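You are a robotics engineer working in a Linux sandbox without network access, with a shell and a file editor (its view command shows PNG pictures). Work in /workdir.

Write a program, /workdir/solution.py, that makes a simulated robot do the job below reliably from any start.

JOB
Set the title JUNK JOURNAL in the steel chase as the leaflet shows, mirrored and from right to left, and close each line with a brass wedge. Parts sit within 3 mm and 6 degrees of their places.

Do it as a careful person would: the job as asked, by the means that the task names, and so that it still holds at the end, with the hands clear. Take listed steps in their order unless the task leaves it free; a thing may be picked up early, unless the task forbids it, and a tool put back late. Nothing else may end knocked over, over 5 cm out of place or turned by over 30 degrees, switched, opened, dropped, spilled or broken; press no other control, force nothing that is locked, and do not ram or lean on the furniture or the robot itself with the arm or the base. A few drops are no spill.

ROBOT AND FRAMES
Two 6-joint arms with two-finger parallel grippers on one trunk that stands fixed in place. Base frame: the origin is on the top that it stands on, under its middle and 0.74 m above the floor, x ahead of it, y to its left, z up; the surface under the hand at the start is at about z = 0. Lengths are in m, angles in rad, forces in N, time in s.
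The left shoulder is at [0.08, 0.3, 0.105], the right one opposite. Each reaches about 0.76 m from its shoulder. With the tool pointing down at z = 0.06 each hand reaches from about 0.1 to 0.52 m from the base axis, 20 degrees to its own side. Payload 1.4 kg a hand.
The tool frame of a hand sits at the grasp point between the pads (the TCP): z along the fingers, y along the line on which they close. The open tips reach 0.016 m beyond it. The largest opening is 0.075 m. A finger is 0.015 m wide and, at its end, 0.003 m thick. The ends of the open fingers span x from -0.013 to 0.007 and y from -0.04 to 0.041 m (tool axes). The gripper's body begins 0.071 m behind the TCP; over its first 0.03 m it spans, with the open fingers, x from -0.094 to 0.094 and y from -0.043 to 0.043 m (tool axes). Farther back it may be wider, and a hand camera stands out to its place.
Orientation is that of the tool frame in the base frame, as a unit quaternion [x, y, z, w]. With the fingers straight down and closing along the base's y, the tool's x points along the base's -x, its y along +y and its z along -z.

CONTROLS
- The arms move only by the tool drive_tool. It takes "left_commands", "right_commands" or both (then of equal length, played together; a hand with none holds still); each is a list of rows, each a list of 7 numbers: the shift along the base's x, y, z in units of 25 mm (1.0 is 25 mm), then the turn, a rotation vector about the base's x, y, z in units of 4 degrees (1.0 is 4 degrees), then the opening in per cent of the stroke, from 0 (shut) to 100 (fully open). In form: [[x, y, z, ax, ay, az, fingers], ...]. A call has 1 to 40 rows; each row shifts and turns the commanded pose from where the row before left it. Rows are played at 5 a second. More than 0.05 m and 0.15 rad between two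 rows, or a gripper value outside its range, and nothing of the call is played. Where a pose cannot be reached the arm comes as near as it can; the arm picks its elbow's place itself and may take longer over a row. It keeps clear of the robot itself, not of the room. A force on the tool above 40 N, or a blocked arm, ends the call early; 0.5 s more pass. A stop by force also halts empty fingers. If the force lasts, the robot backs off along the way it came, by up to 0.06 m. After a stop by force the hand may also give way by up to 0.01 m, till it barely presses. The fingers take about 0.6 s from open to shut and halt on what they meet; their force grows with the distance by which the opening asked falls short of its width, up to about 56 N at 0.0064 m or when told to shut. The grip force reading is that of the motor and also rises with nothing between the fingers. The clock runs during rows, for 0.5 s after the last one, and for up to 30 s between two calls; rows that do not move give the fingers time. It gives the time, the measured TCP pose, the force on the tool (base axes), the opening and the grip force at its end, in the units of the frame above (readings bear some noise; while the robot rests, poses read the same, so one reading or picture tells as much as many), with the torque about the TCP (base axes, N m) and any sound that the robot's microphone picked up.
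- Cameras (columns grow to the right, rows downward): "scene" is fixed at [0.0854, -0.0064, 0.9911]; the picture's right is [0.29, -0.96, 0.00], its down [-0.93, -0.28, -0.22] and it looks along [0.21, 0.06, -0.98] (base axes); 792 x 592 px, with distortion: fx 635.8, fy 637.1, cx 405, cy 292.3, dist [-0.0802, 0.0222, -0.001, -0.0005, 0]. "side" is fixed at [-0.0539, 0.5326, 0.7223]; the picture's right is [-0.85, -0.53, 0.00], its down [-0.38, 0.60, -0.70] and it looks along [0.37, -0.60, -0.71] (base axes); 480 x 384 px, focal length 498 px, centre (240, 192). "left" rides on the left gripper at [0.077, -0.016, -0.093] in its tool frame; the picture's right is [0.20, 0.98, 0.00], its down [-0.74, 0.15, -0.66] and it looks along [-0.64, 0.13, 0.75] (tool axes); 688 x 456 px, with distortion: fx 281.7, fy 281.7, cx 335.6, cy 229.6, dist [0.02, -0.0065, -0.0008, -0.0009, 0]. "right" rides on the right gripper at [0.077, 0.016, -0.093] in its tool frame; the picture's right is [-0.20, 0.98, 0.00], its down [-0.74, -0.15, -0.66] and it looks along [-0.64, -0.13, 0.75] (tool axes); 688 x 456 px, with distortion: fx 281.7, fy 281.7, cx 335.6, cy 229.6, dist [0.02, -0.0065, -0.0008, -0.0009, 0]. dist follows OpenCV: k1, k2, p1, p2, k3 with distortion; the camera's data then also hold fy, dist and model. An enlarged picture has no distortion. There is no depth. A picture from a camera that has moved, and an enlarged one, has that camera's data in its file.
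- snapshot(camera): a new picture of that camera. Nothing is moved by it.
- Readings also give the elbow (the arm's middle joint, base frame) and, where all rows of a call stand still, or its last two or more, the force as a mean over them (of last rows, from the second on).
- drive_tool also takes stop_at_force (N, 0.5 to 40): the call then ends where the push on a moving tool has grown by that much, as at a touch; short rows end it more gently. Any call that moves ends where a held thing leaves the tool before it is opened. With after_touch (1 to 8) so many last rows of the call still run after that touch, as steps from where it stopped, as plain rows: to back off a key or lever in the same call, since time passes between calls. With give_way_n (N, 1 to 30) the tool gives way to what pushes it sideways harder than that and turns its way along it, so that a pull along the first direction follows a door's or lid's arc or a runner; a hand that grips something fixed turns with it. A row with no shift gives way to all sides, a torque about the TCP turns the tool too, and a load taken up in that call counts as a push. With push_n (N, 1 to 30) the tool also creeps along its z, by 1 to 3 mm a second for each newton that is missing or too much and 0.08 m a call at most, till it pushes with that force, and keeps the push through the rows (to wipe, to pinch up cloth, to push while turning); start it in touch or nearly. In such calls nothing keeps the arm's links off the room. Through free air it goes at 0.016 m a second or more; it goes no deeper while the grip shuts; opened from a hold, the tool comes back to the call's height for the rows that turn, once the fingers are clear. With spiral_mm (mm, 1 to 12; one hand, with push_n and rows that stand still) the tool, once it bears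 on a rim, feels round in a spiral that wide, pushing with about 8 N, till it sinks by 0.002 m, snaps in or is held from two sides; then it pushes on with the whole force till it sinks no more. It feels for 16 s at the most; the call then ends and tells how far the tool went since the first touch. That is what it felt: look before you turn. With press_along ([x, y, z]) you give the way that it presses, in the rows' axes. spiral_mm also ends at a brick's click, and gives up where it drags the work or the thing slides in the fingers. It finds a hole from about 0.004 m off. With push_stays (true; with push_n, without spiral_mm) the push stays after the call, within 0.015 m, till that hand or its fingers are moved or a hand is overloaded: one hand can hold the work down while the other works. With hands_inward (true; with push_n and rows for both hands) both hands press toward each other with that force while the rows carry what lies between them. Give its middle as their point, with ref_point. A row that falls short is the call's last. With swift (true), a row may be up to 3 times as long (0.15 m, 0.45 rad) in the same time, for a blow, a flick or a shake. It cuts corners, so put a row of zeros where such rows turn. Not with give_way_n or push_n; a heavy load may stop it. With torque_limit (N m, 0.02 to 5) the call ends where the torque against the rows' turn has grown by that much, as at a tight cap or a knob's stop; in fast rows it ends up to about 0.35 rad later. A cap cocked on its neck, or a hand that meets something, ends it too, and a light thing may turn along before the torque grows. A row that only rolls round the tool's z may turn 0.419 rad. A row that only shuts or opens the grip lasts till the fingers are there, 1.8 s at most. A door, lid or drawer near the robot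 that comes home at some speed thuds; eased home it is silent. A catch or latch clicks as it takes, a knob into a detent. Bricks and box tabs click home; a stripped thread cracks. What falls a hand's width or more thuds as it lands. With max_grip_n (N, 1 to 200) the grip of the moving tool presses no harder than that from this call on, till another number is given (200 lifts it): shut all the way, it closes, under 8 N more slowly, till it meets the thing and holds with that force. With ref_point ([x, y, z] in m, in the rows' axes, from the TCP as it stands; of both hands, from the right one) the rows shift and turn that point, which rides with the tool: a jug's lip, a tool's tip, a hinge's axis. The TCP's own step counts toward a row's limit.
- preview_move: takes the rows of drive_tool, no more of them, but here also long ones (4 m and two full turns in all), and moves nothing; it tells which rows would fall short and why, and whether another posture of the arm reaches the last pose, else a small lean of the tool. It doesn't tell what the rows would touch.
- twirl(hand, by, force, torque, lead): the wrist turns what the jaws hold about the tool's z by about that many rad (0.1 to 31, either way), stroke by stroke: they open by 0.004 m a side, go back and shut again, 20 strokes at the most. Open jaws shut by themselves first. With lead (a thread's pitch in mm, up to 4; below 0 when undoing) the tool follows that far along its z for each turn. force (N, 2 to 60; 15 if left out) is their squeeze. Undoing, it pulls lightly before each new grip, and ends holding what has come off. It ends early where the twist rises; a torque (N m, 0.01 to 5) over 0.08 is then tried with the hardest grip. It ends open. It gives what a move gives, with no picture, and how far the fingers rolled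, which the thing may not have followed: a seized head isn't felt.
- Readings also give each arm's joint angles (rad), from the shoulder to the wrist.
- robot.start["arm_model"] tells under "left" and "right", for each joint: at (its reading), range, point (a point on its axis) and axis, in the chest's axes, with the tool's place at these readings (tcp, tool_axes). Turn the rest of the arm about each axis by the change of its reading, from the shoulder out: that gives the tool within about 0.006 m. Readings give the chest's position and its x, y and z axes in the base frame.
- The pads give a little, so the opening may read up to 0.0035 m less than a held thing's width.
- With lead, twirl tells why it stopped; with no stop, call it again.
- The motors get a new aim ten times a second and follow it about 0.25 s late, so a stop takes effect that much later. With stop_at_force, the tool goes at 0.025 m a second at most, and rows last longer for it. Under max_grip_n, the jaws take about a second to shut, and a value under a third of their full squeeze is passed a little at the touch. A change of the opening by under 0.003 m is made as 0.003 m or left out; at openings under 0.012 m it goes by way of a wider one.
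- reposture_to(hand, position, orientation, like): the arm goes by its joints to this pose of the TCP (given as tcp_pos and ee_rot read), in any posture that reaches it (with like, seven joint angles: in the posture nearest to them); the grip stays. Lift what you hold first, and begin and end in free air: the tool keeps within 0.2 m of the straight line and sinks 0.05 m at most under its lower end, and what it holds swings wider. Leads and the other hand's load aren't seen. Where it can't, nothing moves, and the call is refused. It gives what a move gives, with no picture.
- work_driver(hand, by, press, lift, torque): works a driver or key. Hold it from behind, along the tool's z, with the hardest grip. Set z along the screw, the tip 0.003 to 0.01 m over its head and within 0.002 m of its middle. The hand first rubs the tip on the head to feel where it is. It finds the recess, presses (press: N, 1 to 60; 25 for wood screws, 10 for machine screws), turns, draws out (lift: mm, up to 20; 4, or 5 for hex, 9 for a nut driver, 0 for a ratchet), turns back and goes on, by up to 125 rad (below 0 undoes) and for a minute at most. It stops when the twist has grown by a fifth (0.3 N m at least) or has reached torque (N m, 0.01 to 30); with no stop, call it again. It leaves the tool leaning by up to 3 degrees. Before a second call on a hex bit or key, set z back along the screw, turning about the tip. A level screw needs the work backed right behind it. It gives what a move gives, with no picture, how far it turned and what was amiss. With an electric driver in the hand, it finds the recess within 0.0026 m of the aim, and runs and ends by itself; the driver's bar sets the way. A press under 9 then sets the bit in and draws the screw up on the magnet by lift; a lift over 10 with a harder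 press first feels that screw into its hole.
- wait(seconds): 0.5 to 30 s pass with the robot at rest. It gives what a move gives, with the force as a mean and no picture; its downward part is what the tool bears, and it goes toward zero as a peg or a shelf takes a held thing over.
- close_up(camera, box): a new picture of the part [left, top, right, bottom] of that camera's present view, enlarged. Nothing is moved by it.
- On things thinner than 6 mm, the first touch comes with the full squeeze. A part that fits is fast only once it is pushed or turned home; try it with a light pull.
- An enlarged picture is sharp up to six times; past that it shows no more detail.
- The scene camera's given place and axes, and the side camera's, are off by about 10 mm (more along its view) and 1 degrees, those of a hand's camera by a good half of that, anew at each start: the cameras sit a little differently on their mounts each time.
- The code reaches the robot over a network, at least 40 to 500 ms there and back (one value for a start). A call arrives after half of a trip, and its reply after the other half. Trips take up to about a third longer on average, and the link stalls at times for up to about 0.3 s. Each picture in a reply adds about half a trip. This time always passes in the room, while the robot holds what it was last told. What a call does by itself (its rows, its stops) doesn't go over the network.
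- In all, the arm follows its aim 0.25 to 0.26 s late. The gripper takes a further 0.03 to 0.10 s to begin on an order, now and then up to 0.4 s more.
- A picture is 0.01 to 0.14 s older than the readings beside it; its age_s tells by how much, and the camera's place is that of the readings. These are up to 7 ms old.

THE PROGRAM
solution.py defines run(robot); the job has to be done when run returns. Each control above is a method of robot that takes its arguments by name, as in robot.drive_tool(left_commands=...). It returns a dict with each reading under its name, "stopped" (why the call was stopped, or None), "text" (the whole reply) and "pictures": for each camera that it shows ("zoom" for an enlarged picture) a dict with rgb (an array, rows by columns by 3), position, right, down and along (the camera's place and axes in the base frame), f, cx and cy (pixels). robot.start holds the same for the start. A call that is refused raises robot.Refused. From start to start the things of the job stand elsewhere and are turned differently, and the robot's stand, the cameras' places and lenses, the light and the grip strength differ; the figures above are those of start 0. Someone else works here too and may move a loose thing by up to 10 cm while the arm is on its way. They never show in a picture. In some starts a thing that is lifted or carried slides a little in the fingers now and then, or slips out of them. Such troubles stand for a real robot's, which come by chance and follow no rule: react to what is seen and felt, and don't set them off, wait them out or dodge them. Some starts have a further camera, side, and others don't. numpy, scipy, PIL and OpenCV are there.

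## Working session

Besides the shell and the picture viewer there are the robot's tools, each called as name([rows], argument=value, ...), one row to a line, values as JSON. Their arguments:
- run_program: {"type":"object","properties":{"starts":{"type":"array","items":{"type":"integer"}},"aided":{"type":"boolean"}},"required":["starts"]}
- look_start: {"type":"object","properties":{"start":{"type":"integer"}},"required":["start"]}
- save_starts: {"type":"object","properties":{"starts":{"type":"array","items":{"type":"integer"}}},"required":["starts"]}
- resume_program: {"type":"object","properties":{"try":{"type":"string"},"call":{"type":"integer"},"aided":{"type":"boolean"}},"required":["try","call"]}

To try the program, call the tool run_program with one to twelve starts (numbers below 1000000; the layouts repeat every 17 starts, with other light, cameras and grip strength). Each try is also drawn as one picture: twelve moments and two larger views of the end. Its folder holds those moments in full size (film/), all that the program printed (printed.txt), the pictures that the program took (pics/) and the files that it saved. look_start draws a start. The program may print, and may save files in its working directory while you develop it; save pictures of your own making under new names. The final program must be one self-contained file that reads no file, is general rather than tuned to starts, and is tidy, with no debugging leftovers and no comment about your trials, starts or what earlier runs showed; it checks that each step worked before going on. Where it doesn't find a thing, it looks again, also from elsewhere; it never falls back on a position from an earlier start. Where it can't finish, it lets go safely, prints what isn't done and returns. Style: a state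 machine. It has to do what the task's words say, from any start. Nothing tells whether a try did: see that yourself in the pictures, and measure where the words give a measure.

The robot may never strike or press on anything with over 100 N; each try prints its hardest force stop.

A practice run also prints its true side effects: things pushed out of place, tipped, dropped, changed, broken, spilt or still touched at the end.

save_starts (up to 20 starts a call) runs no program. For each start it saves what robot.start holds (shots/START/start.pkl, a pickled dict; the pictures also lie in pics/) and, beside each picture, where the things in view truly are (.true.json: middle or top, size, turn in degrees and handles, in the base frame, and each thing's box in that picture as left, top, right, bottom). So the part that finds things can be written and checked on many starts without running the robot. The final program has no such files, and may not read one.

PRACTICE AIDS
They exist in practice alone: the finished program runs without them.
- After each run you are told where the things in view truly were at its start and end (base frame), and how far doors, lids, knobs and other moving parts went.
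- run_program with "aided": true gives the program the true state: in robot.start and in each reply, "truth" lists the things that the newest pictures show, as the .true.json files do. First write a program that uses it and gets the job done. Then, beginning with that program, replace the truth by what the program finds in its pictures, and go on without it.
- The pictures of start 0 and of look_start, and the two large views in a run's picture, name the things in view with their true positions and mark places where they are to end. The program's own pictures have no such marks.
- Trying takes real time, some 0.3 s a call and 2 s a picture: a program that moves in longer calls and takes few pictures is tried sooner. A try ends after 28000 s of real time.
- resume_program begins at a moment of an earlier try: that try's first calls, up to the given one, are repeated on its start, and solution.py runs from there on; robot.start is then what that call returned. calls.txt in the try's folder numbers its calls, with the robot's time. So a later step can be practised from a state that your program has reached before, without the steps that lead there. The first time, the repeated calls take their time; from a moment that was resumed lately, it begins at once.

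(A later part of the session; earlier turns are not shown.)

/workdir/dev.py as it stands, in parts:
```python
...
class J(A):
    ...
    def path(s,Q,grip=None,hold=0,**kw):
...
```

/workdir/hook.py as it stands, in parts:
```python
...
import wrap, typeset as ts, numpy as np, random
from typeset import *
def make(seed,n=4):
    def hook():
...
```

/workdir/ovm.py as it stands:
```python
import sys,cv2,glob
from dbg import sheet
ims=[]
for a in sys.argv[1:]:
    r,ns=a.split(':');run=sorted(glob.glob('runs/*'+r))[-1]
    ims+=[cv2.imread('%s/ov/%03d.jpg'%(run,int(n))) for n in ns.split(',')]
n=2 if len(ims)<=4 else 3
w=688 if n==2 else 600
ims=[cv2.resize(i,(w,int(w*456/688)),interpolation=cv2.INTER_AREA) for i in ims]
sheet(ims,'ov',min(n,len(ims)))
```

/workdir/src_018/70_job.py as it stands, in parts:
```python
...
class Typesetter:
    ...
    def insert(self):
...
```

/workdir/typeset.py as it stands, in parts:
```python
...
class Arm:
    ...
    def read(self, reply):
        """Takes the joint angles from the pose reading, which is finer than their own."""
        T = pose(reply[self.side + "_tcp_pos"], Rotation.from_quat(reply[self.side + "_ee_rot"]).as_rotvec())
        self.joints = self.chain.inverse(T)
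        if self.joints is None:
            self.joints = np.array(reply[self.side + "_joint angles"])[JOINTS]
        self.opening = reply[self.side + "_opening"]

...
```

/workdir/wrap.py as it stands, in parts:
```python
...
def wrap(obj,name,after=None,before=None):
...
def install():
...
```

run_program(starts=[130,131,132,133,134,135], aided=true)

```text
start 130: the program crashed; ended at 0 s after 0 calls; force stops 0; side effects: none; picture: runs/024_start130/film.png
truly, at the start (base frame, m): type chase middle [0.387, -0.312, 0.008], turned -87.0 degrees; letter j block middle [0.246, -0.602, 0.012], turned -96.0 degrees; letter u block middle [0.362, -0.481, 0.012], turned 140.0 degrees; letter n block middle [0.42, -0.489, 0.012], turned 92.0 degrees; letter k block middle [0.5, -0.308, 0.012], turned -100.0 degrees; brass wedge middle [0.163, -0.386, 0.011], turned 180.0 degrees; letter j block middle [0.233, -0.16, 0.012], turned 94.0 degrees; letter o block middle [0.239, -0.547, 0.012], turned 125.0 degrees; letter u block middle [0.254, -0.376, 0.012], turned -177.0 degrees; letter r block middle [0.393, -0.125, 0.012], turned 149.0 degrees; letter n block middle [0.265, -0.696, 0.012], turned 15.0 degrees; letter a block middle [0.283, -0.437, 0.012], turned -35.0 degrees; letter l block middle [0.441, -0.532, 0.012], turned 18.0 degrees; brass wedge middle [0.236, -0.493, 0.011], turned 116.0 degrees; ticket rack middle [0.377, 0.23, 0.023], turned -90.0 degrees; keeper bar middle [0.48, 0.23, 0.011], turned -88.0 degrees
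truly, at the end (base frame, m): type chase middle [0.387, -0.312, 0.008], turned -87.0 degrees; letter j block middle [0.246, -0.602, 0.012], turned -96.0 degrees; letter u block middle [0.362, -0.481, 0.012], turned 140.0 degrees; letter n block middle [0.42, -0.489, 0.012], turned 92.0 degrees; letter k block middle [0.5, -0.308, 0.012], turned -100.0 degrees; brass wedge middle [0.163, -0.386, 0.011], turned 180.0 degrees; letter j block middle [0.233, -0.16, 0.012], turned 94.0 degrees; letter o block middle [0.239, -0.547, 0.012], turned 125.0 degrees; letter u block middle [0.254, -0.376, 0.012], turned -177.0 degrees; letter r block middle [0.393, -0.125, 0.012], turned 149.0 degrees; letter n block middle [0.265, -0.696, 0.012], turned 15.0 degrees; letter a block middle [0.283, -0.437, 0.012], turned -35.0 degrees; letter l block middle [0.441, -0.532, 0.012], turned 18.0 degrees; brass wedge middle [0.236, -0.493, 0.011], turned 116.0 degrees; ticket rack middle [0.377, 0.23, 0.023], turned -90.0 degrees; keeper bar middle [0.48, 0.23, 0.011], turned -88.0 degrees
Traceback (most recent call last):
  File "solution.py", line 3, in run
    def run(robot): wrap.run(robot,hook.make(int(abs(robot.start['left_tcp_pos'][0]*1e4+robot.start['right_tcp_pos'][1]*1e6)),3))
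                    ~~~~~~~~^^^^^^^^^^^^^^^^^^^^^^^^^^^^^^^^^^^^^^^^^^^^^^^^^^^^^^^^^^^^^^^^^^^^^^^^^^^^^^^^^^^^^^^^^^^^^^^^^^^^^
  File "/workdir/wrap.py", line 95, in run
    if hook: hook()
             ~~~~^^
  File "/workdir/hook.py", line 9, in hook
    wrap.log('TODO',todo)
    ^^^^^^^^
AttributeError: 'function' object has no attribute 'log'

start 131: the program crashed; ended at 0 s after 0 calls; force stops 0; side effects: none; picture: runs/024_start131/film.png
truly, at the start (base frame, m): type chase middle [0.353, 0.062, 0.008], turned -77.0 degrees; letter j block middle [0.328, -0.294, 0.012], turned -43.0 degrees; letter u block middle [0.171, 0.213, 0.012], turned 74.0 degrees; letter n block middle [0.454, -0.255, 0.012], turned -174.0 degrees; letter k block middle [0.463, -0.162, 0.012], turned 47.0 degrees; brass wedge middle [0.082, -0.146, 0.011], turned -38.0 degrees; letter j block middle [0.31, 0.237, 0.012], turned 167.0 degrees; letter o block middle [0.49, -0.02, 0.012], turned 164.0 degrees; letter u block middle [0.487, 0.093, 0.012], turned 77.0 degrees; letter r block middle [0.244, 0.249, 0.012], turned 75.0 degrees; letter n block middle [0.499, -0.079, 0.012], turned -123.0 degrees; letter a block middle [0.378, -0.199, 0.012], turned 145.0 degrees; letter l block middle [0.506, 0.249, 0.012], turned -75.0 degrees; brass wedge middle [0.267, -0.195, 0.011], turned -121.0 degrees; purple ticket pack middle [0.257, 0.395, 0.007], turned -87.0 degrees; green ticket pack middle [0.257, 0.469, 0.007], turned -94.0 degrees
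truly, at the end (base frame, m): type chase middle [0.353, 0.062, 0.008], turned -77.0 degrees; letter j block middle [0.328, -0.294, 0.012], turned -43.0 degrees; letter u block middle [0.171, 0.213, 0.012], turned 74.0 degrees; letter n block middle [0.454, -0.255, 0.012], turned -174.0 degrees; letter k block middle [0.463, -0.162, 0.012], turned 47.0 degrees; brass wedge middle [0.082, -0.146, 0.011], turned -38.0 degrees; letter j block middle [0.31, 0.237, 0.012], turned 167.0 degrees; letter o block middle [0.49, -0.02, 0.012], turned 164.0 degrees; letter u block middle [0.487, 0.093, 0.012], turned 77.0 degrees; letter r block middle [0.244, 0.249, 0.012], turned 75.0 degrees; letter n block middle [0.499, -0.079, 0.012], turned -123.0 degrees; letter a block middle [0.378, -0.199, 0.012], turned 145.0 degrees; letter l block middle [0.506, 0.249, 0.012], turned -75.0 degrees; brass wedge middle [0.267, -0.195, 0.011], turned -121.0 degrees; purple ticket pack middle [0.257, 0.395, 0.007], turned -87.0 degrees; green ticket pack middle [0.257, 0.469, 0.007], turned -94.0 degrees
Traceback (most recent call last):
  File "solution.py", line 3, in run
    def run(robot): wrap.run(robot,hook.make(int(abs(robot.start['left_tcp_pos'][0]*1e4+robot.start['right_tcp_pos'][1]*1e6)),3))
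                    ~~~~~~~~^^^^^^^^^^^^^^^^^^^^^^^^^^^^^^^^^^^^^^^^^^^^^^^^^^^^^^^^^^^^^^^^^^^^^^^^^^^^^^^^^^^^^^^^^^^^^^^^^^^^^
  File "/workdir/wrap.py", line 95, in run
    if hook: hook()
             ~~~~^^
  File "/workdir/hook.py", line 9, in hook
    wrap.log('TODO',todo)
    ^^^^^^^^
AttributeError: 'function' object has no attribute 'log'

start 132: the program crashed; ended at 0 s after 0 calls; force stops 0; side effects: none; picture: runs/024_start132/film.png
truly, at the start (base frame, m): type chase middle [0.389, -0.005, 0.008], turned 1.0 degrees; letter j block middle [0.337, -0.097, 0.012], turned -110.0 degrees; letter u block middle [0.257, 0.198, 0.012], turned -135.0 degrees; letter n block middle [0.29, -0.33, 0.012], turned -140.0 degrees; letter k block middle [0.337, 0.221, 0.012], turned -10.0 degrees; brass wedge middle [0.402, -0.379, 0.011], turned -115.0 degrees; letter j block middle [0.166, 0.041, 0.012], turned 155.0 degrees; letter o block middle [0.354, -0.214, 0.012], turned -158.0 degrees; letter u block middle [0.308, 0.151, 0.012], turned -87.0 degrees; letter r block middle [0.364, 0.1, 0.012], turned -124.0 degrees; letter n block middle [0.233, -0.088, 0.012], turned 155.0 degrees; letter a block middle [0.145, -0.1, 0.012], turned -132.0 degrees; letter l block middle [0.29, -0.141, 0.012], turned -15.0 degrees; brass wedge middle [0.445, -0.139, 0.011], turned -112.0 degrees; purple ticket pack middle [0.257, 0.295, 0.007], turned -87.0 degrees; green ticket pack middle [0.257, 0.369, 0.007], turned -94.0 degrees
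truly, at the end (base frame, m): type chase middle [0.389, -0.005, 0.008], turned 1.0 degrees; letter j block middle [0.337, -0.097, 0.012], turned -110.0 degrees; letter u block middle [0.257, 0.198, 0.012], turned -135.0 degrees; letter n block middle [0.29, -0.33, 0.012], turned -140.0 degrees; letter k block middle [0.337, 0.221, 0.012], turned -10.0 degrees; brass wedge middle [0.402, -0.379, 0.011], turned -115.0 degrees; letter j block middle [0.166, 0.041, 0.012], turned 155.0 degrees; letter o block middle [0.354, -0.214, 0.012], turned -158.0 degrees; letter u block middle [0.308, 0.151, 0.012], turned -87.0 degrees; letter r block middle [0.364, 0.1, 0.012], turned -124.0 degrees; letter n block middle [0.233, -0.088, 0.012], turned 155.0 degrees; letter a block middle [0.145, -0.1, 0.012], turned -132.0 degrees; letter l block middle [0.29, -0.141, 0.012], turned -15.0 degrees; brass wedge middle [0.445, -0.139, 0.011], turned -112.0 degrees; purple ticket pack middle [0.257, 0.295, 0.007], turned -87.0 degrees; green ticket pack middle [0.257, 0.369, 0.007], turned -94.0 degrees
Traceback (most recent call last):
  File "solution.py", line 3, in run
    def run(robot): wrap.run(robot,hook.make(int(abs(robot.start['left_tcp_pos'][0]*1e4+robot.start['right_tcp_pos'][1]*1e6)),3))
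                    ~~~~~~~~^^^^^^^^^^^^^^^^^^^^^^^^^^^^^^^^^^^^^^^^^^^^^^^^^^^^^^^^^^^^^^^^^^^^^^^^^^^^^^^^^^^^^^^^^^^^^^^^^^^^^
  File "/workdir/wrap.py", line 95, in run
    if hook: hook()
             ~~~~^^
  File "/workdir/hook.py", line 9, in hook
    wrap.log('TODO',todo)
    ^^^^^^^^
AttributeError: 'function' object has no attribute 'log'

start 133: the program crashed; ended at 0 s after 0 calls; force stops 0; side effects: none; picture: runs/024_start133/film.png
truly, at the start (base frame, m): type chase middle [0.38, -0.331, 0.008], turned -87.0 degrees; letter j block middle [0.239, -0.5, 0.012], turned 6.0 degrees; letter u block middle [0.488, -0.342, 0.012], turned -178.0 degrees; letter n block middle [0.346, -0.557, 0.012], turned 82.0 degrees; letter k block middle [0.215, -0.158, 0.012], turned -174.0 degrees; brass wedge middle [0.277, -0.54, 0.011], turned -29.0 degrees; letter j block middle [0.496, -0.237, 0.012], turned 137.0 degrees; letter o block middle [0.46, -0.126, 0.012], turned -3.0 degrees; letter u block middle [0.106, -0.12, 0.012], turned -124.0 degrees; letter r block middle [0.245, -0.232, 0.012], turned 81.0 degrees; letter n block middle [0.155, -0.481, 0.012], turned -80.0 degrees; letter a block middle [0.262, -0.356, 0.012], turned 68.0 degrees; letter l block middle [0.196, -0.057, 0.012], turned -157.0 degrees; brass wedge middle [0.22, -0.439, 0.011], turned -179.0 degrees; ticket rack middle [0.377, 0.23, 0.023], turned -90.0 degrees; keeper bar middle [0.48, 0.23, 0.011], turned -88.0 degrees
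truly, at the end (base frame, m): type chase middle [0.38, -0.331, 0.008], turned -87.0 degrees; letter j block middle [0.239, -0.5, 0.012], turned 6.0 degrees; letter u block middle [0.488, -0.342, 0.012], turned -178.0 degrees; letter n block middle [0.346, -0.557, 0.012], turned 82.0 degrees; letter k block middle [0.215, -0.158, 0.012], turned -174.0 degrees; brass wedge middle [0.277, -0.54, 0.011], turned -29.0 degrees; letter j block middle [0.496, -0.237, 0.012], turned 137.0 degrees; letter o block middle [0.46, -0.126, 0.012], turned -3.0 degrees; letter u block middle [0.106, -0.12, 0.012], turned -124.0 degrees; letter r block middle [0.245, -0.232, 0.012], turned 81.0 degrees; letter n block middle [0.155, -0.481, 0.012], turned -80.0 degrees; letter a block middle [0.262, -0.356, 0.012], turned 68.0 degrees; letter l block middle [0.196, -0.057, 0.012], turned -157.0 degrees; brass wedge middle [0.22, -0.439, 0.011], turned -179.0 degrees; ticket rack middle [0.377, 0.23, 0.023], turned -90.0 degrees; keeper bar middle [0.48, 0.23, 0.011], turned -88.0 degrees
Traceback (most recent call last):
  File "solution.py", line 3, in run
    def run(robot): wrap.run(robot,hook.make(int(abs(robot.start['left_tcp_pos'][0]*1e4+robot.start['right_tcp_pos'][1]*1e6)),3))
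                    ~~~~~~~~^^^^^^^^^^^^^^^^^^^^^^^^^^^^^^^^^^^^^^^^^^^^^^^^^^^^^^^^^^^^^^^^^^^^^^^^^^^^^^^^^^^^^^^^^^^^^^^^^^^^^
  File "/workdir/wrap.py", line 95, in run
    if hook: hook()
             ~~~~^^
  File "/workdir/hook.py", line 9, in hook
    wrap.log('TODO',todo)
    ^^^^^^^^
AttributeError: 'function' object has no attribute 'log'

start 134: the program crashed; ended at 0 s after 0 calls; force stops 0; side effects: none; picture: runs/024_start134/film.png
truly, at the start (base frame, m): type chase middle [0.383, 0.0, 0.008], turned -92.0 degrees; letter j block middle [0.412, -0.265, 0.012], turned 71.0 degrees; letter u block middle [0.242, 0.134, 0.012], turned 167.0 degrees; letter n block middle [0.231, -0.047, 0.012], turned 22.0 degrees; letter k block middle [0.298, 0.143, 0.012], turned -57.0 degrees; brass wedge middle [0.192, -0.18, 0.011], turned -49.0 degrees; letter j block middle [0.396, 0.169, 0.012], turned 132.0 degrees; letter o block middle [0.191, 0.046, 0.012], turned -164.0 degrees; letter u block middle [0.459, 0.253, 0.012], turned 14.0 degrees; letter r block middle [0.38, 0.233, 0.012], turned -24.0 degrees; letter n block middle [0.498, -0.037, 0.012], turned 57.0 degrees; letter a block middle [0.203, -0.099, 0.012], turned 81.0 degrees; letter l block middle [0.49, -0.125, 0.012], turned 147.0 degrees; brass wedge middle [0.279, -0.184, 0.011], turned 73.0 degrees; purple ticket pack middle [0.257, 0.395, 0.007], turned -87.0 degrees; green ticket pack middle [0.257, 0.469, 0.007], turned -94.0 degrees
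truly, at the end (base frame, m): type chase middle [0.383, 0.0, 0.008], turned -92.0 degrees; letter j block middle [0.412, -0.265, 0.012], turned 71.0 degrees; letter u block middle [0.242, 0.134, 0.012], turned 167.0 degrees; letter n block middle [0.231, -0.047, 0.012], turned 22.0 degrees; letter k block middle [0.298, 0.143, 0.012], turned -57.0 degrees; brass wedge middle [0.192, -0.18, 0.011], turned -49.0 degrees; letter j block middle [0.396, 0.169, 0.012], turned 132.0 degrees; letter o block middle [0.191, 0.046, 0.012], turned -164.0 degrees; letter u block middle [0.459, 0.253, 0.012], turned 14.0 degrees; letter r block middle [0.38, 0.233, 0.012], turned -24.0 degrees; letter n block middle [0.498, -0.037, 0.012], turned 57.0 degrees; letter a block middle [0.203, -0.099, 0.012], turned 81.0 degrees; letter l block middle [0.49, -0.125, 0.012], turned 147.0 degrees; brass wedge middle [0.279, -0.184, 0.011], turned 73.0 degrees; purple ticket pack middle [0.257, 0.395, 0.007], turned -87.0 degrees; green ticket pack middle [0.257, 0.469, 0.007], turned -94.0 degrees
Traceback (most recent call last):
  File "solution.py", line 3, in run
    def run(robot): wrap.run(robot,hook.make(int(abs(robot.start['left_tcp_pos'][0]*1e4+robot.start['right_tcp_pos'][1]*1e6)),3))
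                    ~~~~~~~~^^^^^^^^^^^^^^^^^^^^^^^^^^^^^^^^^^^^^^^^^^^^^^^^^^^^^^^^^^^^^^^^^^^^^^^^^^^^^^^^^^^^^^^^^^^^^^^^^^^^^
  File "/workdir/wrap.py", line 95, in run
    if hook: hook()
             ~~~~^^
  File "/workdir/hook.py", line 9, in hook
    wrap.log('TODO',todo)
    ^^^^^^^^
AttributeError: 'function' object has no attribute 'log'

start 135: the program crashed; ended at 0 s after 0 calls; force stops 0; side effects: none; picture: runs/024_start135/film.png
truly, at the start (base frame, m): type chase middle [0.394, -0.02, 0.008], turned -96.0 degrees; letter j block middle [0.389, -0.263, 0.012], turned 162.0 degrees; letter u block middle [0.233, 0.096, 0.012], turned -98.0 degrees; letter n block middle [0.35, -0.229, 0.012], turned 1.0 degrees; letter k block middle [0.247, 0.003, 0.012], turned 161.0 degrees; brass wedge middle [0.291, -0.138, 0.011], turned 36.0 degrees; letter j block middle [0.347, 0.148, 0.012], turned -47.0 degrees; letter o block middle [0.266, -0.073, 0.012], turned -161.0 degrees; letter u block middle [0.49, 0.206, 0.012], turned 60.0 degrees; letter r block middle [0.355, 0.284, 0.012], turned 17.0 degrees; letter n block middle [0.307, -0.291, 0.012], turned -158.0 degrees; letter a block middle [0.504, -0.069, 0.012], turned 52.0 degrees; letter l block middle [0.222, 0.055, 0.012], turned -77.0 degrees; brass wedge middle [0.247, -0.205, 0.011], turned 12.0 degrees; purple ticket pack middle [0.257, 0.345, 0.007], turned -87.0 degrees; green ticket pack middle [0.257, 0.419, 0.007], turned -94.0 degrees
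truly, at the end (base frame, m): type chase middle [0.394, -0.02, 0.008], turned -96.0 degrees; letter j block middle [0.389, -0.263, 0.012], turned 162.0 degrees; letter u block middle [0.233, 0.096, 0.012], turned -98.0 degrees; letter n block middle [0.35, -0.229, 0.012], turned 1.0 degrees; letter k block middle [0.247, 0.003, 0.012], turned 161.0 degrees; brass wedge middle [0.291, -0.138, 0.011], turned 36.0 degrees; letter j block middle [0.347, 0.148, 0.012], turned -47.0 degrees; letter o block middle [0.266, -0.073, 0.012], turned -161.0 degrees; letter u block middle [0.49, 0.206, 0.012], turned 60.0 degrees; letter r block middle [0.355, 0.284, 0.012], turned 17.0 degrees; letter n block middle [0.307, -0.291, 0.012], turned -158.0 degrees; letter a block middle [0.504, -0.069, 0.012], turned 52.0 degrees; letter l block middle [0.222, 0.055, 0.012], turned -77.0 degrees; brass wedge middle [0.247, -0.205, 0.011], turned 12.0 degrees; purple ticket pack middle [0.257, 0.345, 0.007], turned -87.0 degrees; green ticket pack middle [0.257, 0.419, 0.007], turned -94.0 degrees
Traceback (most recent call last):
  File "solution.py", line 3, in run
    def run(robot): wrap.run(robot,hook.make(int(abs(robot.start['left_tcp_pos'][0]*1e4+robot.start['right_tcp_pos'][1]*1e6)),3))
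                    ~~~~~~~~^^^^^^^^^^^^^^^^^^^^^^^^^^^^^^^^^^^^^^^^^^^^^^^^^^^^^^^^^^^^^^^^^^^^^^^^^^^^^^^^^^^^^^^^^^^^^^^^^^^^^
  File "/workdir/wrap.py", line 95, in run
    if hook: hook()
             ~~~~^^
  File "/workdir/hook.py", line 9, in hook
    wrap.log('TODO',todo)
    ^^^^^^^^
AttributeError: 'function' object has no attribute 'log'
```

```bash
cd /workdir && sed -i 's/^from typeset import \*/from typeset import PLACES, MM, X, raised, inv, pose, Interrupted/' hook.py && cd /tmp && python -c "
import sys; sys.path.insert(0,'/workdir')
import wrap,hook; wrap.install(); hook.make(3,3)(); print(open('log.txt').read())"
```

```text
   0.0 TODO {3: 'mid', 9: 'over', 8: 'low', 4: 'over'}
```

run_program(starts=[130,131,132,133,134,135], aided=true)

```text
start 130: the program ran to its end; ended at 1053 s after 612 calls; force stops 0; side effects: none; picture: runs/025_start130/film.png
truly, at the start (base frame, m): type chase middle [0.387, -0.312, 0.008], turned -87.0 degrees; letter j block middle [0.246, -0.602, 0.012], turned -96.0 degrees; letter u block middle [0.362, -0.481, 0.012], turned 140.0 degrees; letter n block middle [0.42, -0.489, 0.012], turned 92.0 degrees; letter k block middle [0.5, -0.308, 0.012], turned -100.0 degrees; brass wedge middle [0.163, -0.386, 0.011], turned 180.0 degrees; letter j block middle [0.233, -0.16, 0.012], turned 94.0 degrees; letter o block middle [0.239, -0.547, 0.012], turned 125.0 degrees; letter u block middle [0.254, -0.376, 0.012], turned -177.0 degrees; letter r block middle [0.393, -0.125, 0.012], turned 149.0 degrees; letter n block middle [0.265, -0.696, 0.012], turned 15.0 degrees; letter a block middle [0.283, -0.437, 0.012], turned -35.0 degrees; letter l block middle [0.441, -0.532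, 0.012], turned 18.0 degrees; brass wedge middle [0.236, -0.493, 0.011], turned 116.0 degrees; ticket rack middle [0.377, 0.23, 0.023], turned -90.0 degrees; keeper bar middle [0.48, 0.23, 0.011], turned -88.0 degrees
truly, at the end (base frame, m): type chase middle [0.387, -0.312, 0.008], turned -87.0 degrees; letter j block middle [0.42, -0.35, 0.019], turned -87.0 degrees; letter u block middle [0.359, -0.343, 0.019], turned -87.0 degrees; letter n block middle [0.417, -0.311, 0.019], turned 93.0 degrees; letter k block middle [0.416, -0.29, 0.019], turned -87.0 degrees; brass wedge middle [0.354, -0.242, 0.018], turned -86.0 degrees; letter j block middle [0.36, -0.384, 0.019], turned -87.0 degrees; letter o block middle [0.359, -0.365, 0.019], turned 93.0 degrees; letter u block middle [0.418, -0.332, 0.019], turned -87.0 degrees; letter r block middle [0.358, -0.324, 0.019], turned -87.0 degrees; letter n block middle [0.357, -0.304, 0.019], turned -87.0 degrees; letter a block middle [0.356, -0.281, 0.019], turned -87.0 degrees; letter l block middle [0.355, -0.26, 0.019], turned -88.0 degrees; brass wedge middle [0.416, -0.271, 0.018], turned -87.0 degrees; orange ticket pack middle [0.257, 0.341, 0.007], turned -83.0 degrees; marbled section middle [0.05, -0.824, 0.013], turned -89.0 degrees
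test drop over K
line_up: test drop
test drop mid W
carry: test drop
inspect: a part doesn't sit in its place
approach: J isn't where it was seen
test drop lift R
carry: test drop
test drop over L
line_up: test drop
Both lines are set and wedged.
robot time 1054 cpu 164 pics 321 calls 612

start 131: the program ran to its end; ended at 2553 s after 1193 calls; force stops 0; side effects: none; picture: runs/025_start131/film.png
truly, at the start (base frame, m): type chase middle [0.353, 0.062, 0.008], turned -77.0 degrees; letter j block middle [0.328, -0.294, 0.012], turned -43.0 degrees; letter u block middle [0.171, 0.213, 0.012], turned 74.0 degrees; letter n block middle [0.454, -0.255, 0.012], turned -174.0 degrees; letter k block middle [0.463, -0.162, 0.012], turned 47.0 degrees; brass wedge middle [0.082, -0.146, 0.011], turned -38.0 degrees; letter j block middle [0.31, 0.237, 0.012], turned 167.0 degrees; letter o block middle [0.49, -0.02, 0.012], turned 164.0 degrees; letter u block middle [0.487, 0.093, 0.012], turned 77.0 degrees; letter r block middle [0.244, 0.249, 0.012], turned 75.0 degrees; letter n block middle [0.499, -0.079, 0.012], turned -123.0 degrees; letter a block middle [0.378, -0.199, 0.012], turned 145.0 degrees; letter l block middle [0.506, 0.249, 0.012], turned -75.0 degrees; brass wedge middle [0.267, -0.195, 0.011], turned -121.0 degrees; purple ticket pack middle [0.257, 0.395, 0.007], turned -87.0 degrees; green ticket pack middle [0.257, 0.469, 0.007], turned -94.0 degrees
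truly, at the end (base frame, m): type chase middle [0.353, 0.062, 0.008], turned -77.0 degrees; letter j block middle [0.34, -0.014, 0.019], turned -77.0 degrees; letter u block middle [0.387, 0.048, 0.019], turned -77.0 degrees; letter n block middle [0.322, 0.065, 0.019], turned 103.0 degrees; letter k block middle [0.378, 0.089, 0.019], turned -77.0 degrees; brass wedge middle [0.373, 0.107, 0.018], turned -77.0 degrees; letter j block middle [0.391, 0.031, 0.019], turned -77.0 degrees; letter o block middle [0.336, 0.005, 0.019], turned -76.0 degrees; letter u block middle [0.33, 0.026, 0.019], turned -76.0 degrees; letter r block middle [0.326, 0.045, 0.019], turned -77.0 degrees; letter n block middle [0.383, 0.068, 0.019], turned -77.0 degrees; letter a block middle [0.316, 0.087, 0.019], turned -77.0 degrees; letter l block middle [0.311, 0.108, 0.019], turned -77.0 degrees; brass wedge middle [0.307, 0.125, 0.018], turned -77.0 degrees; music section middle [0.05, -0.562, 0.013], turned -89.0 degrees; page rest middle [0.12, -0.562, 0.006], turned -90.0 degrees
approach: W isn't where it was seen
test drop low O
lower: test drop
lower: the part doesn't enter the slot
lower: the part doesn't enter the slot
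set_down: something lies on the spot
set_down: something lies on the spot
set_down: something lies on the spot
set_down: out of reach
set_down: stopped in row 13 (left hand): the held thing left the tool; the commanded pose is now the measured one
test drop over U
line_up: test drop
grasp: U isn't where it was seen
test drop mid N
carry: test drop
test drop over W
line_up: test drop
choose: no W is in reach
Both lines are set and wedged.
robot time 2553 cpu 463 pics 616 calls 1193

start 132: the program ran to its end; ended at 2034 s after 956 calls; force stops 0; side effects: none; picture: runs/025_start132/film.png
truly, at the start (base frame, m): type chase middle [0.389, -0.005, 0.008], turned 1.0 degrees; letter j block middle [0.337, -0.097, 0.012], turned -110.0 degrees; letter u block middle [0.257, 0.198, 0.012], turned -135.0 degrees; letter n block middle [0.29, -0.33, 0.012], turned -140.0 degrees; letter k block middle [0.337, 0.221, 0.012], turned -10.0 degrees; brass wedge middle [0.402, -0.379, 0.011], turned -115.0 degrees; letter j block middle [0.166, 0.041, 0.012], turned 155.0 degrees; letter o block middle [0.354, -0.214, 0.012], turned -158.0 degrees; letter u block middle [0.308, 0.151, 0.012], turned -87.0 degrees; letter r block middle [0.364, 0.1, 0.012], turned -124.0 degrees; letter n block middle [0.233, -0.088, 0.012], turned 155.0 degrees; letter a block middle [0.145, -0.1, 0.012], turned -132.0 degrees; letter l block middle [0.29, -0.141, 0.012], turned -15.0 degrees; brass wedge middle [0.445, -0.139, 0.011], turned -112.0 degrees; purple ticket pack middle [0.257, 0.295, 0.007], turned -87.0 degrees; green ticket pack middle [0.257, 0.369, 0.007], turned -94.0 degrees
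truly, at the end (base frame, m): type chase middle [0.389, -0.005, 0.008], turned 1.0 degrees; letter j block middle [0.428, 0.026, 0.019], turned 1.0 degrees; letter u block middle [0.42, -0.034, 0.019], turned 0.0 degrees; letter n block middle [0.389, 0.025, 0.019], turned 180.0 degrees; letter k block middle [0.367, 0.025, 0.019], turned 1.0 degrees; brass wedge middle [0.349, 0.024, 0.018], turned -179.0 degrees; letter j block middle [0.461, -0.034, 0.019], turned 1.0 degrees; letter o block middle [0.441, -0.034, 0.019], turned -179.0 degrees; letter u block middle [0.41, 0.026, 0.019], turned 1.0 degrees; letter r block middle [0.401, -0.035, 0.019], turned 0.0 degrees; letter n block middle [0.38, -0.035, 0.019], turned 180.0 degrees; letter a block middle [0.357, -0.035, 0.019], turned 0.0 degrees; letter l block middle [0.336, -0.036, 0.019], turned 0.0 degrees; brass wedge middle [0.318, -0.036, 0.018], turned -179.0 degrees; marbled section middle [0.05, -0.574, 0.013], turned -89.0 degrees; moth section middle [0.19, -0.574, 0.013], turned -91.0 degrees
test drop mid N
carry: test drop
grasp: N isn't where it was seen
test drop over W
line_up: test drop
test drop over L
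line_up: test drop
grasp: L isn't where it was seen
grasp: L isn't where it was seen
lower: the part doesn't enter the slot
inspect: a part doesn't sit in its place
lower: the part doesn't enter the slot
line_up: the part has slipped too far to be set
inspect: a part doesn't sit in its place
Both lines are set and wedged.
robot time 2034 cpu 325 pics 563 calls 956

start 133: the program ran to its end; ended at 2765 s after 1298 calls; force stops 0; side effects: none; picture: runs/025_start133/film.png
truly, at the start (base frame, m): type chase middle [0.38, -0.331, 0.008], turned -87.0 degrees; letter j block middle [0.239, -0.5, 0.012], turned 6.0 degrees; letter u block middle [0.488, -0.342, 0.012], turned -178.0 degrees; letter n block middle [0.346, -0.557, 0.012], turned 82.0 degrees; letter k block middle [0.215, -0.158, 0.012], turned -174.0 degrees; brass wedge middle [0.277, -0.54, 0.011], turned -29.0 degrees; letter j block middle [0.496, -0.237, 0.012], turned 137.0 degrees; letter o block middle [0.46, -0.126, 0.012], turned -3.0 degrees; letter u block middle [0.106, -0.12, 0.012], turned -124.0 degrees; letter r block middle [0.245, -0.232, 0.012], turned 81.0 degrees; letter n block middle [0.155, -0.481, 0.012], turned -80.0 degrees; letter a block middle [0.262, -0.356, 0.012], turned 68.0 degrees; letter l block middle [0.196, -0.057, 0.012], turned -157.0 degrees; brass wedge middle [0.22, -0.439, 0.011], turned -179.0 degrees; ticket rack middle [0.377, 0.23, 0.023], turned -90.0 degrees; keeper bar middle [0.48, 0.23, 0.011], turned -88.0 degrees
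truly, at the end (base frame, m): type chase middle [0.38, -0.331, 0.008], turned -87.0 degrees; letter j block middle [0.354, -0.403, 0.019], turned -87.0 degrees; letter u block middle [0.352, -0.362, 0.019], turned -87.0 degrees; letter n block middle [0.41, -0.33, 0.019], turned -87.0 degrees; letter k block middle [0.409, -0.308, 0.019], turned -87.0 degrees; brass wedge middle [0.407, -0.29, 0.018], turned 93.0 degrees; letter j block middle [0.412, -0.368, 0.019], turned -87.0 degrees; letter o block middle [0.352, -0.383, 0.019], turned -87.0 degrees; letter u block middle [0.411, -0.35, 0.019], turned -87.0 degrees; letter r block middle [0.35, -0.343, 0.019], turned -87.0 degrees; letter n block middle [0.349, -0.323, 0.019], turned 93.0 degrees; letter a block middle [0.348, -0.3, 0.019], turned -87.0 degrees; letter l block middle [0.347, -0.279, 0.019], turned -87.0 degrees; brass wedge middle [0.345, -0.263, 0.023], turned -87.0 degrees; orange ticket pack middle [0.257, 0.341, 0.007], turned -83.0 degrees; marbled section middle [0.05, -0.824, 0.013], turned -89.0 degrees
test drop over K
line_up: test drop
carry: stopped in row 6 (right hand): the held thing left the tool; the commanded pose is now the measured one
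test drop over O
line_up: test drop
grasp: O isn't where it was seen
carry: stopped in row 7 (right hand): the held thing left the tool; the commanded pose is now the measured one
test drop low L
lower: test drop
grasp: the fingers don't come down beside L
test drop over W
line_up: test drop
choose: no W is in reach
choose: no W is in reach
choose: no W is in reach
choose: no W is in reach
Not set: W of JOURNAL
robot time 2765 cpu 511 pics 681 calls 1298

start 134: the program ran to its end; ended at 1431 s after 680 calls; force stops 0; side effects: none; picture: runs/025_start134/film.png
truly, at the start (base frame, m): type chase middle [0.383, 0.0, 0.008], turned -92.0 degrees; letter j block middle [0.412, -0.265, 0.012], turned 71.0 degrees; letter u block middle [0.242, 0.134, 0.012], turned 167.0 degrees; letter n block middle [0.231, -0.047, 0.012], turned 22.0 degrees; letter k block middle [0.298, 0.143, 0.012], turned -57.0 degrees; brass wedge middle [0.192, -0.18, 0.011], turned -49.0 degrees; letter j block middle [0.396, 0.169, 0.012], turned 132.0 degrees; letter o block middle [0.191, 0.046, 0.012], turned -164.0 degrees; letter u block middle [0.459, 0.253, 0.012], turned 14.0 degrees; letter r block middle [0.38, 0.233, 0.012], turned -24.0 degrees; letter n block middle [0.498, -0.037, 0.012], turned 57.0 degrees; letter a block middle [0.203, -0.099, 0.012], turned 81.0 degrees; letter l block middle [0.49, -0.125, 0.012], turned 147.0 degrees; brass wedge middle [0.279, -0.184, 0.011], turned 73.0 degrees; purple ticket pack middle [0.257, 0.395, 0.007], turned -87.0 degrees; green ticket pack middle [0.257, 0.469, 0.007], turned -94.0 degrees
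truly, at the end (base frame, m): type chase middle [0.383, 0.0, 0.008], turned -92.0 degrees; letter j block middle [0.412, -0.04, 0.019], turned -92.0 degrees; letter u block middle [0.352, -0.029, 0.019], turned -92.0 degrees; letter n block middle [0.413, -0.002, 0.019], turned 88.0 degrees; letter k block middle [0.414, 0.02, 0.019], turned -92.0 degrees; brass wedge middle [0.415, 0.038, 0.018], turned -91.0 degrees; letter j block middle [0.35, -0.07, 0.019], turned -92.0 degrees; letter o block middle [0.351, -0.05, 0.019], turned -92.0 degrees; letter u block middle [0.412, -0.023, 0.019], turned -92.0 degrees; letter r block middle [0.353, -0.01, 0.019], turned -92.0 degrees; letter n block middle [0.353, 0.011, 0.019], turned 88.0 degrees; letter a block middle [0.354, 0.035, 0.019], turned -92.0 degrees; letter l block middle [0.356, 0.056, 0.019], turned -92.0 degrees; brass wedge middle [0.356, 0.073, 0.018], turned 88.0 degrees; music section middle [0.05, -0.562, 0.013], turned -89.0 degrees; page rest middle [0.12, -0.562, 0.006], turned -90.0 degrees
test drop lift K
carry: test drop
test drop over J
line_up: test drop
test drop low O
lower: test drop
lower: the part has shifted in the fingers
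test drop over W
line_up: test drop
Both lines are set and wedged.
robot time 1430 cpu 178 pics 330 calls 680

start 135: the program ran to its end; ended at 1992 s after 1071 calls; force stops 0; side effects: none; picture: runs/025_start135/film.png
truly, at the start (base frame, m): type chase middle [0.394, -0.02, 0.008], turned -96.0 degrees; letter j block middle [0.389, -0.263, 0.012], turned 162.0 degrees; letter u block middle [0.233, 0.096, 0.012], turned -98.0 degrees; letter n block middle [0.35, -0.229, 0.012], turned 1.0 degrees; letter k block middle [0.247, 0.003, 0.012], turned 161.0 degrees; brass wedge middle [0.291, -0.138, 0.011], turned 36.0 degrees; letter j block middle [0.347, 0.148, 0.012], turned -47.0 degrees; letter o block middle [0.266, -0.073, 0.012], turned -161.0 degrees; letter u block middle [0.49, 0.206, 0.012], turned 60.0 degrees; letter r block middle [0.355, 0.284, 0.012], turned 17.0 degrees; letter n block middle [0.307, -0.291, 0.012], turned -158.0 degrees; letter a block middle [0.504, -0.069, 0.012], turned 52.0 degrees; letter l block middle [0.222, 0.055, 0.012], turned -77.0 degrees; brass wedge middle [0.247, -0.205, 0.011], turned 12.0 degrees; purple ticket pack middle [0.257, 0.345, 0.007], turned -87.0 degrees; green ticket pack middle [0.257, 0.419, 0.007], turned -94.0 degrees
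truly, at the end (base frame, m): type chase middle [0.394, -0.02, 0.008], turned -96.0 degrees; letter j block middle [0.419, -0.062, 0.019], turned -96.0 degrees; letter u block middle [0.421, -0.044, 0.019], turned -96.0 degrees; letter n block middle [0.423, -0.024, 0.019], turned 84.0 degrees; letter k block middle [0.426, -0.003, 0.019], turned -97.0 degrees; brass wedge middle [0.429, 0.015, 0.02], turned 83.0 degrees; letter j block middle [0.347, 0.148, 0.012], turned -47.0 degrees; letter o block middle [0.266, -0.073, 0.012], turned -161.0 degrees; letter u block middle [0.49, 0.206, 0.012], turned 60.0 degrees; letter r block middle [0.355, 0.284, 0.012], turned 17.0 degrees; letter n block middle [0.289, 0.054, 0.011], turned -149.0 degrees; letter a block middle [0.504, -0.069, 0.012], turned 52.0 degrees; letter l block middle [0.222, 0.055, 0.012], turned -77.0 degrees; brass wedge middle [0.224, -0.118, 0.011], turned -179.0 degrees; marbled section middle [0.05, -0.524, 0.013], turned -89.0 degrees; music section middle [0.05, -0.612, 0.013], turned -89.0 degrees
test drop over N
line_up: test drop
test drop over W
line_up: test drop
grasp: W isn't where it was seen
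line_up: the part doesn't come in line with the slot
line_up: the part doesn't come in line with the slot
line_up: the part doesn't come in line with the slot
line_up: the part doesn't come in line with the slot
line_up: the part doesn't come in line with the slot
line_up: the part doesn't come in line with the slot
line_up: the part doesn't come in line with the slot
line_up: the part doesn't come in line with the slot
line_up: the part doesn't come in line with the slot
line_up: the part doesn't come in line with the slot
line_up: the part doesn't come in line with the slot
line_up: the part doesn't come in line with the slot
Not set: W of JUNK, J of JOURNAL, O of JOURNAL, U of JOURNAL, R of JOURNAL, N of JOURNAL, A of JOURNAL, L of JOURNAL, W of JOURNAL
robot time 1992 cpu 484 pics 678 calls 1071
```

```bash
cd /workdir; for s in 133 135; do echo == $s; n=$(grep -n "DROP over W" runs/025_start$s/log.txt | cut -d: -f1); tail -n +$n runs/025_start$s/log.txt | grep -E "DROP|PRINT|PLAN|seat W|pic.*(inspect|examine|approach|grasp)|LOOSE|part " | cut -c1-210 | head -50; done
```

```text
== 133
1426.9 DROP over W [ 345. -261.   48.]
1431.1 PRINT line_up: test drop
1437.9    pic 367 inspect C 0.95/0.58 call 762
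1437.9    seat W [ 0.4 -1.2  0.4] 0.99/0.84
1437.9    seat W None 0.51/0.94
1443.6    pic 368 inspect C 0.96/0.59 J 0.92/0.70 U 0.81/0.76 call 763
1443.6    pic 369 inspect C 0.94/0.56 call 765
1443.6    seat W [ 1.3 -0.7  2.6] 0.86/0.64
1443.6    seat W None 0.57/0.39
1450.2    pic 370 inspect C 0.93/0.55 J 0.81/0.88 U 0.90/0.79 call 766
1450.2    pic 371 inspect C 0.99/0.52 call 768
1450.2    seat W [ 0.6 -0.4 -0.3] 0.85/0.89
1450.2    seat W None 0.00/0.00
1454.5    pic 372 inspect C 0.98/0.52 J 0.93/0.58 U 0.86/0.83 call 769
1454.5    pic 373 inspect C 0.98/0.62 call 771
1454.5    seat W None 0.51/0.83
1454.5    seat W None 0.70/0.94
1454.5    pic 374 inspect C 0.90/0.61 J 0.88/0.73 U 0.82/0.86 call 772
1461.0 LOOSE  missing {'W': 1} leads [[360.0, -266.0], [325.0, 144.0], [233.0, 139.0]]
1478.6    pic 385 examine  call 785
1478.6    pic 386 examine  call 787
1478.6 LOOSE  missing {'W': 1} leads [[360.0, -266.0], [200.0, -333.0], [420.0, -333.0]]
1481.9    pic 387 examine  call 789
1489.8    pic 388 examine W 0.84/1.00 call 790
1496.5    pic 389 examine W 0.83/1.00 call 792
1502.8    pic 390 examine W 0.92/0.64 call 794
1502.8    pic 391 examine W 0.90/1.00 call 796
1502.8 LOOSE  missing {'W': 1} leads [[200.0, -333.0], [420.0, -333.0], [200.0, -553.0]]
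1512.2    pic 392 examine  call 798
1512.2    pic 393 examine  call 800
1512.2 LOOSE  missing {'W': 1} leads [[420.0, -333.0], [200.0, -553.0], [120.0, -358.0]]
1517.9    pic 394 examine  call 802
1526.4    pic 395 examine W 0.00/0.00 J 0.00/0.00 call 803
1526.4    pic 396 examine  call 805
1526.4    pic 397 examine W 0.25/0.19 A 0.00/0.00 call 806
1526.4 LOOSE  missing {'W': 1} leads [[200.0, -553.0], [120.0, -358.0], [420.0, -113.0]]
1538.3    pic 398 examine  call 808
1538.3    pic 399 examine  call 810
1538.3 LOOSE  missing {'W': 1} leads [[120.0, -358.0], [420.0, -113.0], [200.0, -113.0]]
1543.7    pic 400 examine  call 812
1543.7    pic 401 examine  call 814
1543.7 LOOSE  missing {'W': 1} leads [[420.0, -113.0], [200.0, -113.0], [420.0, -553.0]]
1554.0    pic 402 examine  call 816
1554.0    pic 403 examine  call 818
1554.0 LOOSE  missing {'W': 1} leads [[200.0, -113.0], [420.0, -553.0], [548.0, -343.0]]
1560.4    pic 404 examine  call 820
1560.4    pic 405 examine  call 822
1560.4 LOOSE  missing {'W': 1} leads [[420.0, -553.0], [548.0, -343.0], [550.0, -133.0]]
1571.6    pic 406 examine  call 824
1571.6    pic 407 examine  call 826
== 135
 506.6 DROP over W [420.  16.  36.]
 510.3 PRINT line_up: test drop
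 526.6    pic 136 inspect C 0.94/0.67 call 269
 526.6    seat W None 0.58/0.66
 531.6    pic 137 inspect C 0.86/0.60 J 0.86/1.00 U 0.81/1.00 call 270
 531.6    pic 138 inspect C 0.93/0.88 call 272
 531.6    seat W None 0.45/0.85
 537.2    pic 139 inspect C 0.94/0.85 J 0.91/0.70 U 0.76/0.69 call 273
 537.2    pic 140 inspect C 0.91/0.70 call 275
 537.2    seat W None 0.44/0.49
 542.5    pic 141 inspect C 0.92/0.70 J 0.84/0.81 U 0.84/0.63 call 276
 542.5    pic 142 inspect C 0.93/0.88 call 278
 542.5    seat W None 0.38/0.77
 542.5    pic 143 inspect C 0.95/0.89 J 0.78/0.88 U 0.71/0.89 call 279
 551.0 LOOSE N3(294,59,11|-150) U0(488,203,0|59) J0(331,156,0|-45) L0(206,61,0|-76) O0(251,-66,0|20) R0(353,285,0|15) W0(235,-201,0|12) A0(488,-60,0|52) missing {'W': 1} leads [[421.0, 365.0], [478.0, 370.0], [
 592.0    pic 188 examine  call 327
 602.7    pic 189 examine W 0.95/0.94 L 0.45/0.58 call 328
 607.3    pic 190 examine W 0.98/1.00 call 330
 613.7    pic 191 examine W 0.89/0.82 call 332
 613.7    pic 192 examine W 0.93/1.00 call 334
 613.7 LOOSE N3(294,59,11|-150) U0(488,203,0|59) J0(331,156,0|-45) L0(206,61,0|-76) O0(251,-66,0|20) R0(353,285,0|15) W0(235,-201,0|12) A0(488,-60,0|52) W0(416,15,12|-108) missing {} leads [[420.0, -23.0], [578
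 624.4 PLAN W right cost 7.1 detour to [250.  124.2   0.    0.    0.    0. ] from [415.7  14.8  12.3  19.1  18.6  70. ] hold [  8.    0.  -27.2   0.  -30.    0. ] open 30
 632.3    pic 193 approach C 0.96/0.45 call 339
 632.3    pic 194 approach W 0.90/0.66 call 340
 632.3 part [415.1  16.4  13.2  19.1  19.7  70.3] hold err [-12.3  14.4 -34.9   1.3  -1.2   0.2] TRUE wed [0.426, 0.017, 0.023] yaw 73.0 tilt 25
 637.6    pic 195 grasp W 0.96/0.66 call 343
 637.6 part [415.5  15.8  13.7  18.8  20.   70.3] hold err [ -9.3   8.5 -17.1  -0.   -0.6  -0.3] TRUE wed [0.426, 0.017, 0.023] yaw 73.0 tilt 25
 643.0 PRINT grasp: W isn't where it was seen
 643.0    pic 196 grasp W 0.28/0.59 call 345
 769.2 LOOSE N3(294,59,11|-150) U0(488,203,0|59) J0(331,156,0|-45) L0(217,57,0|-78) O0(251,-66,0|20) R0(353,285,0|15) A0(488,-60,0|52) W0(235,-201,0|12) missing {'W': 1} leads [[420.0, 365.0], [478.0, 370.0], [
 809.8    pic 360 examine  call 519
 819.9    pic 361 examine W 0.92/0.43 call 520
 824.4    pic 362 examine W 0.63/0.54 call 522
 830.7    pic 363 examine W 0.65/0.52 call 524
 830.7    pic 364 examine W 0.69/0.65 call 526
 830.7 LOOSE N3(294,59,11|-150) U0(488,203,0|59) J0(331,156,0|-45) L0(217,57,0|-78) O0(251,-66,0|20) R0(353,285,0|15) A0(488,-60,0|52) W0(235,-201,0|12) missing {'W': 1} leads [[420.0, -23.0], [578.0, -33.0], [
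 849.2    pic 365 examine  call 530
 857.7    pic 366 examine W 1.00/0.26 K 0.00/0.00 call 531
 863.1    pic 367 examine W 0.31/0.19 call 533
 868.6    pic 368 examine W 0.94/0.16 call 535
 868.6    pic 369 examine  call 537
 868.6 LOOSE N3(294,59,11|-150) U0(488,203,0|59) J0(331,156,0|-45) L0(217,57,0|-78) O0(251,-66,0|20) R0(353,285,0|15) A0(488,-60,0|52) W0(235,-201,0|12) missing {'W': 1} leads [[355.0, 138.0], [578.0, -33.0], [
 871.3    pic 370 examine  call 539
 871.3    pic 371 examine A 0.95/0.89 W 0.70/0.86 call 540
 871.3 LOOSE N3(294,59,11|-150) U0(488,203,0|59) J0(331,156,0|-45) L0(217,57,0|-78) O0(251,-66,0|20) R0(353,285,0|15) A0(498,-77,1|50) W0(235,-201,0|12) missing {'W': 1} leads [[355.0, 138.0], [578.0, -33.0], [
 887.1    pic 372 examine  call 544
 887.1    pic 373 examine J 0.98/0.84 W 0.75/0.80 call 545
 887.1 LOOSE N3(294,59,11|-150) U0(488,203,0|59) J0(344,145,0|-48) L0(217,57,0|-78) O0(251,-66,0|20) R0(353,285,0|15) A0(498,-77,1|50) W0(235,-201,0|12) missing {'W': 1} leads [[578.0, -33.0], [593.0, 5.0], [27
 904.5    pic 374 examine  call 549
 904.5    pic 375 examine W 0.69/1.00 A 0.38/1.00 call 550
```

```bash
cd /workdir && python ovm.py start133:368,370,374,388,389,391 start135:137,189,195,196,361,364
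```

```text
(no output)
```

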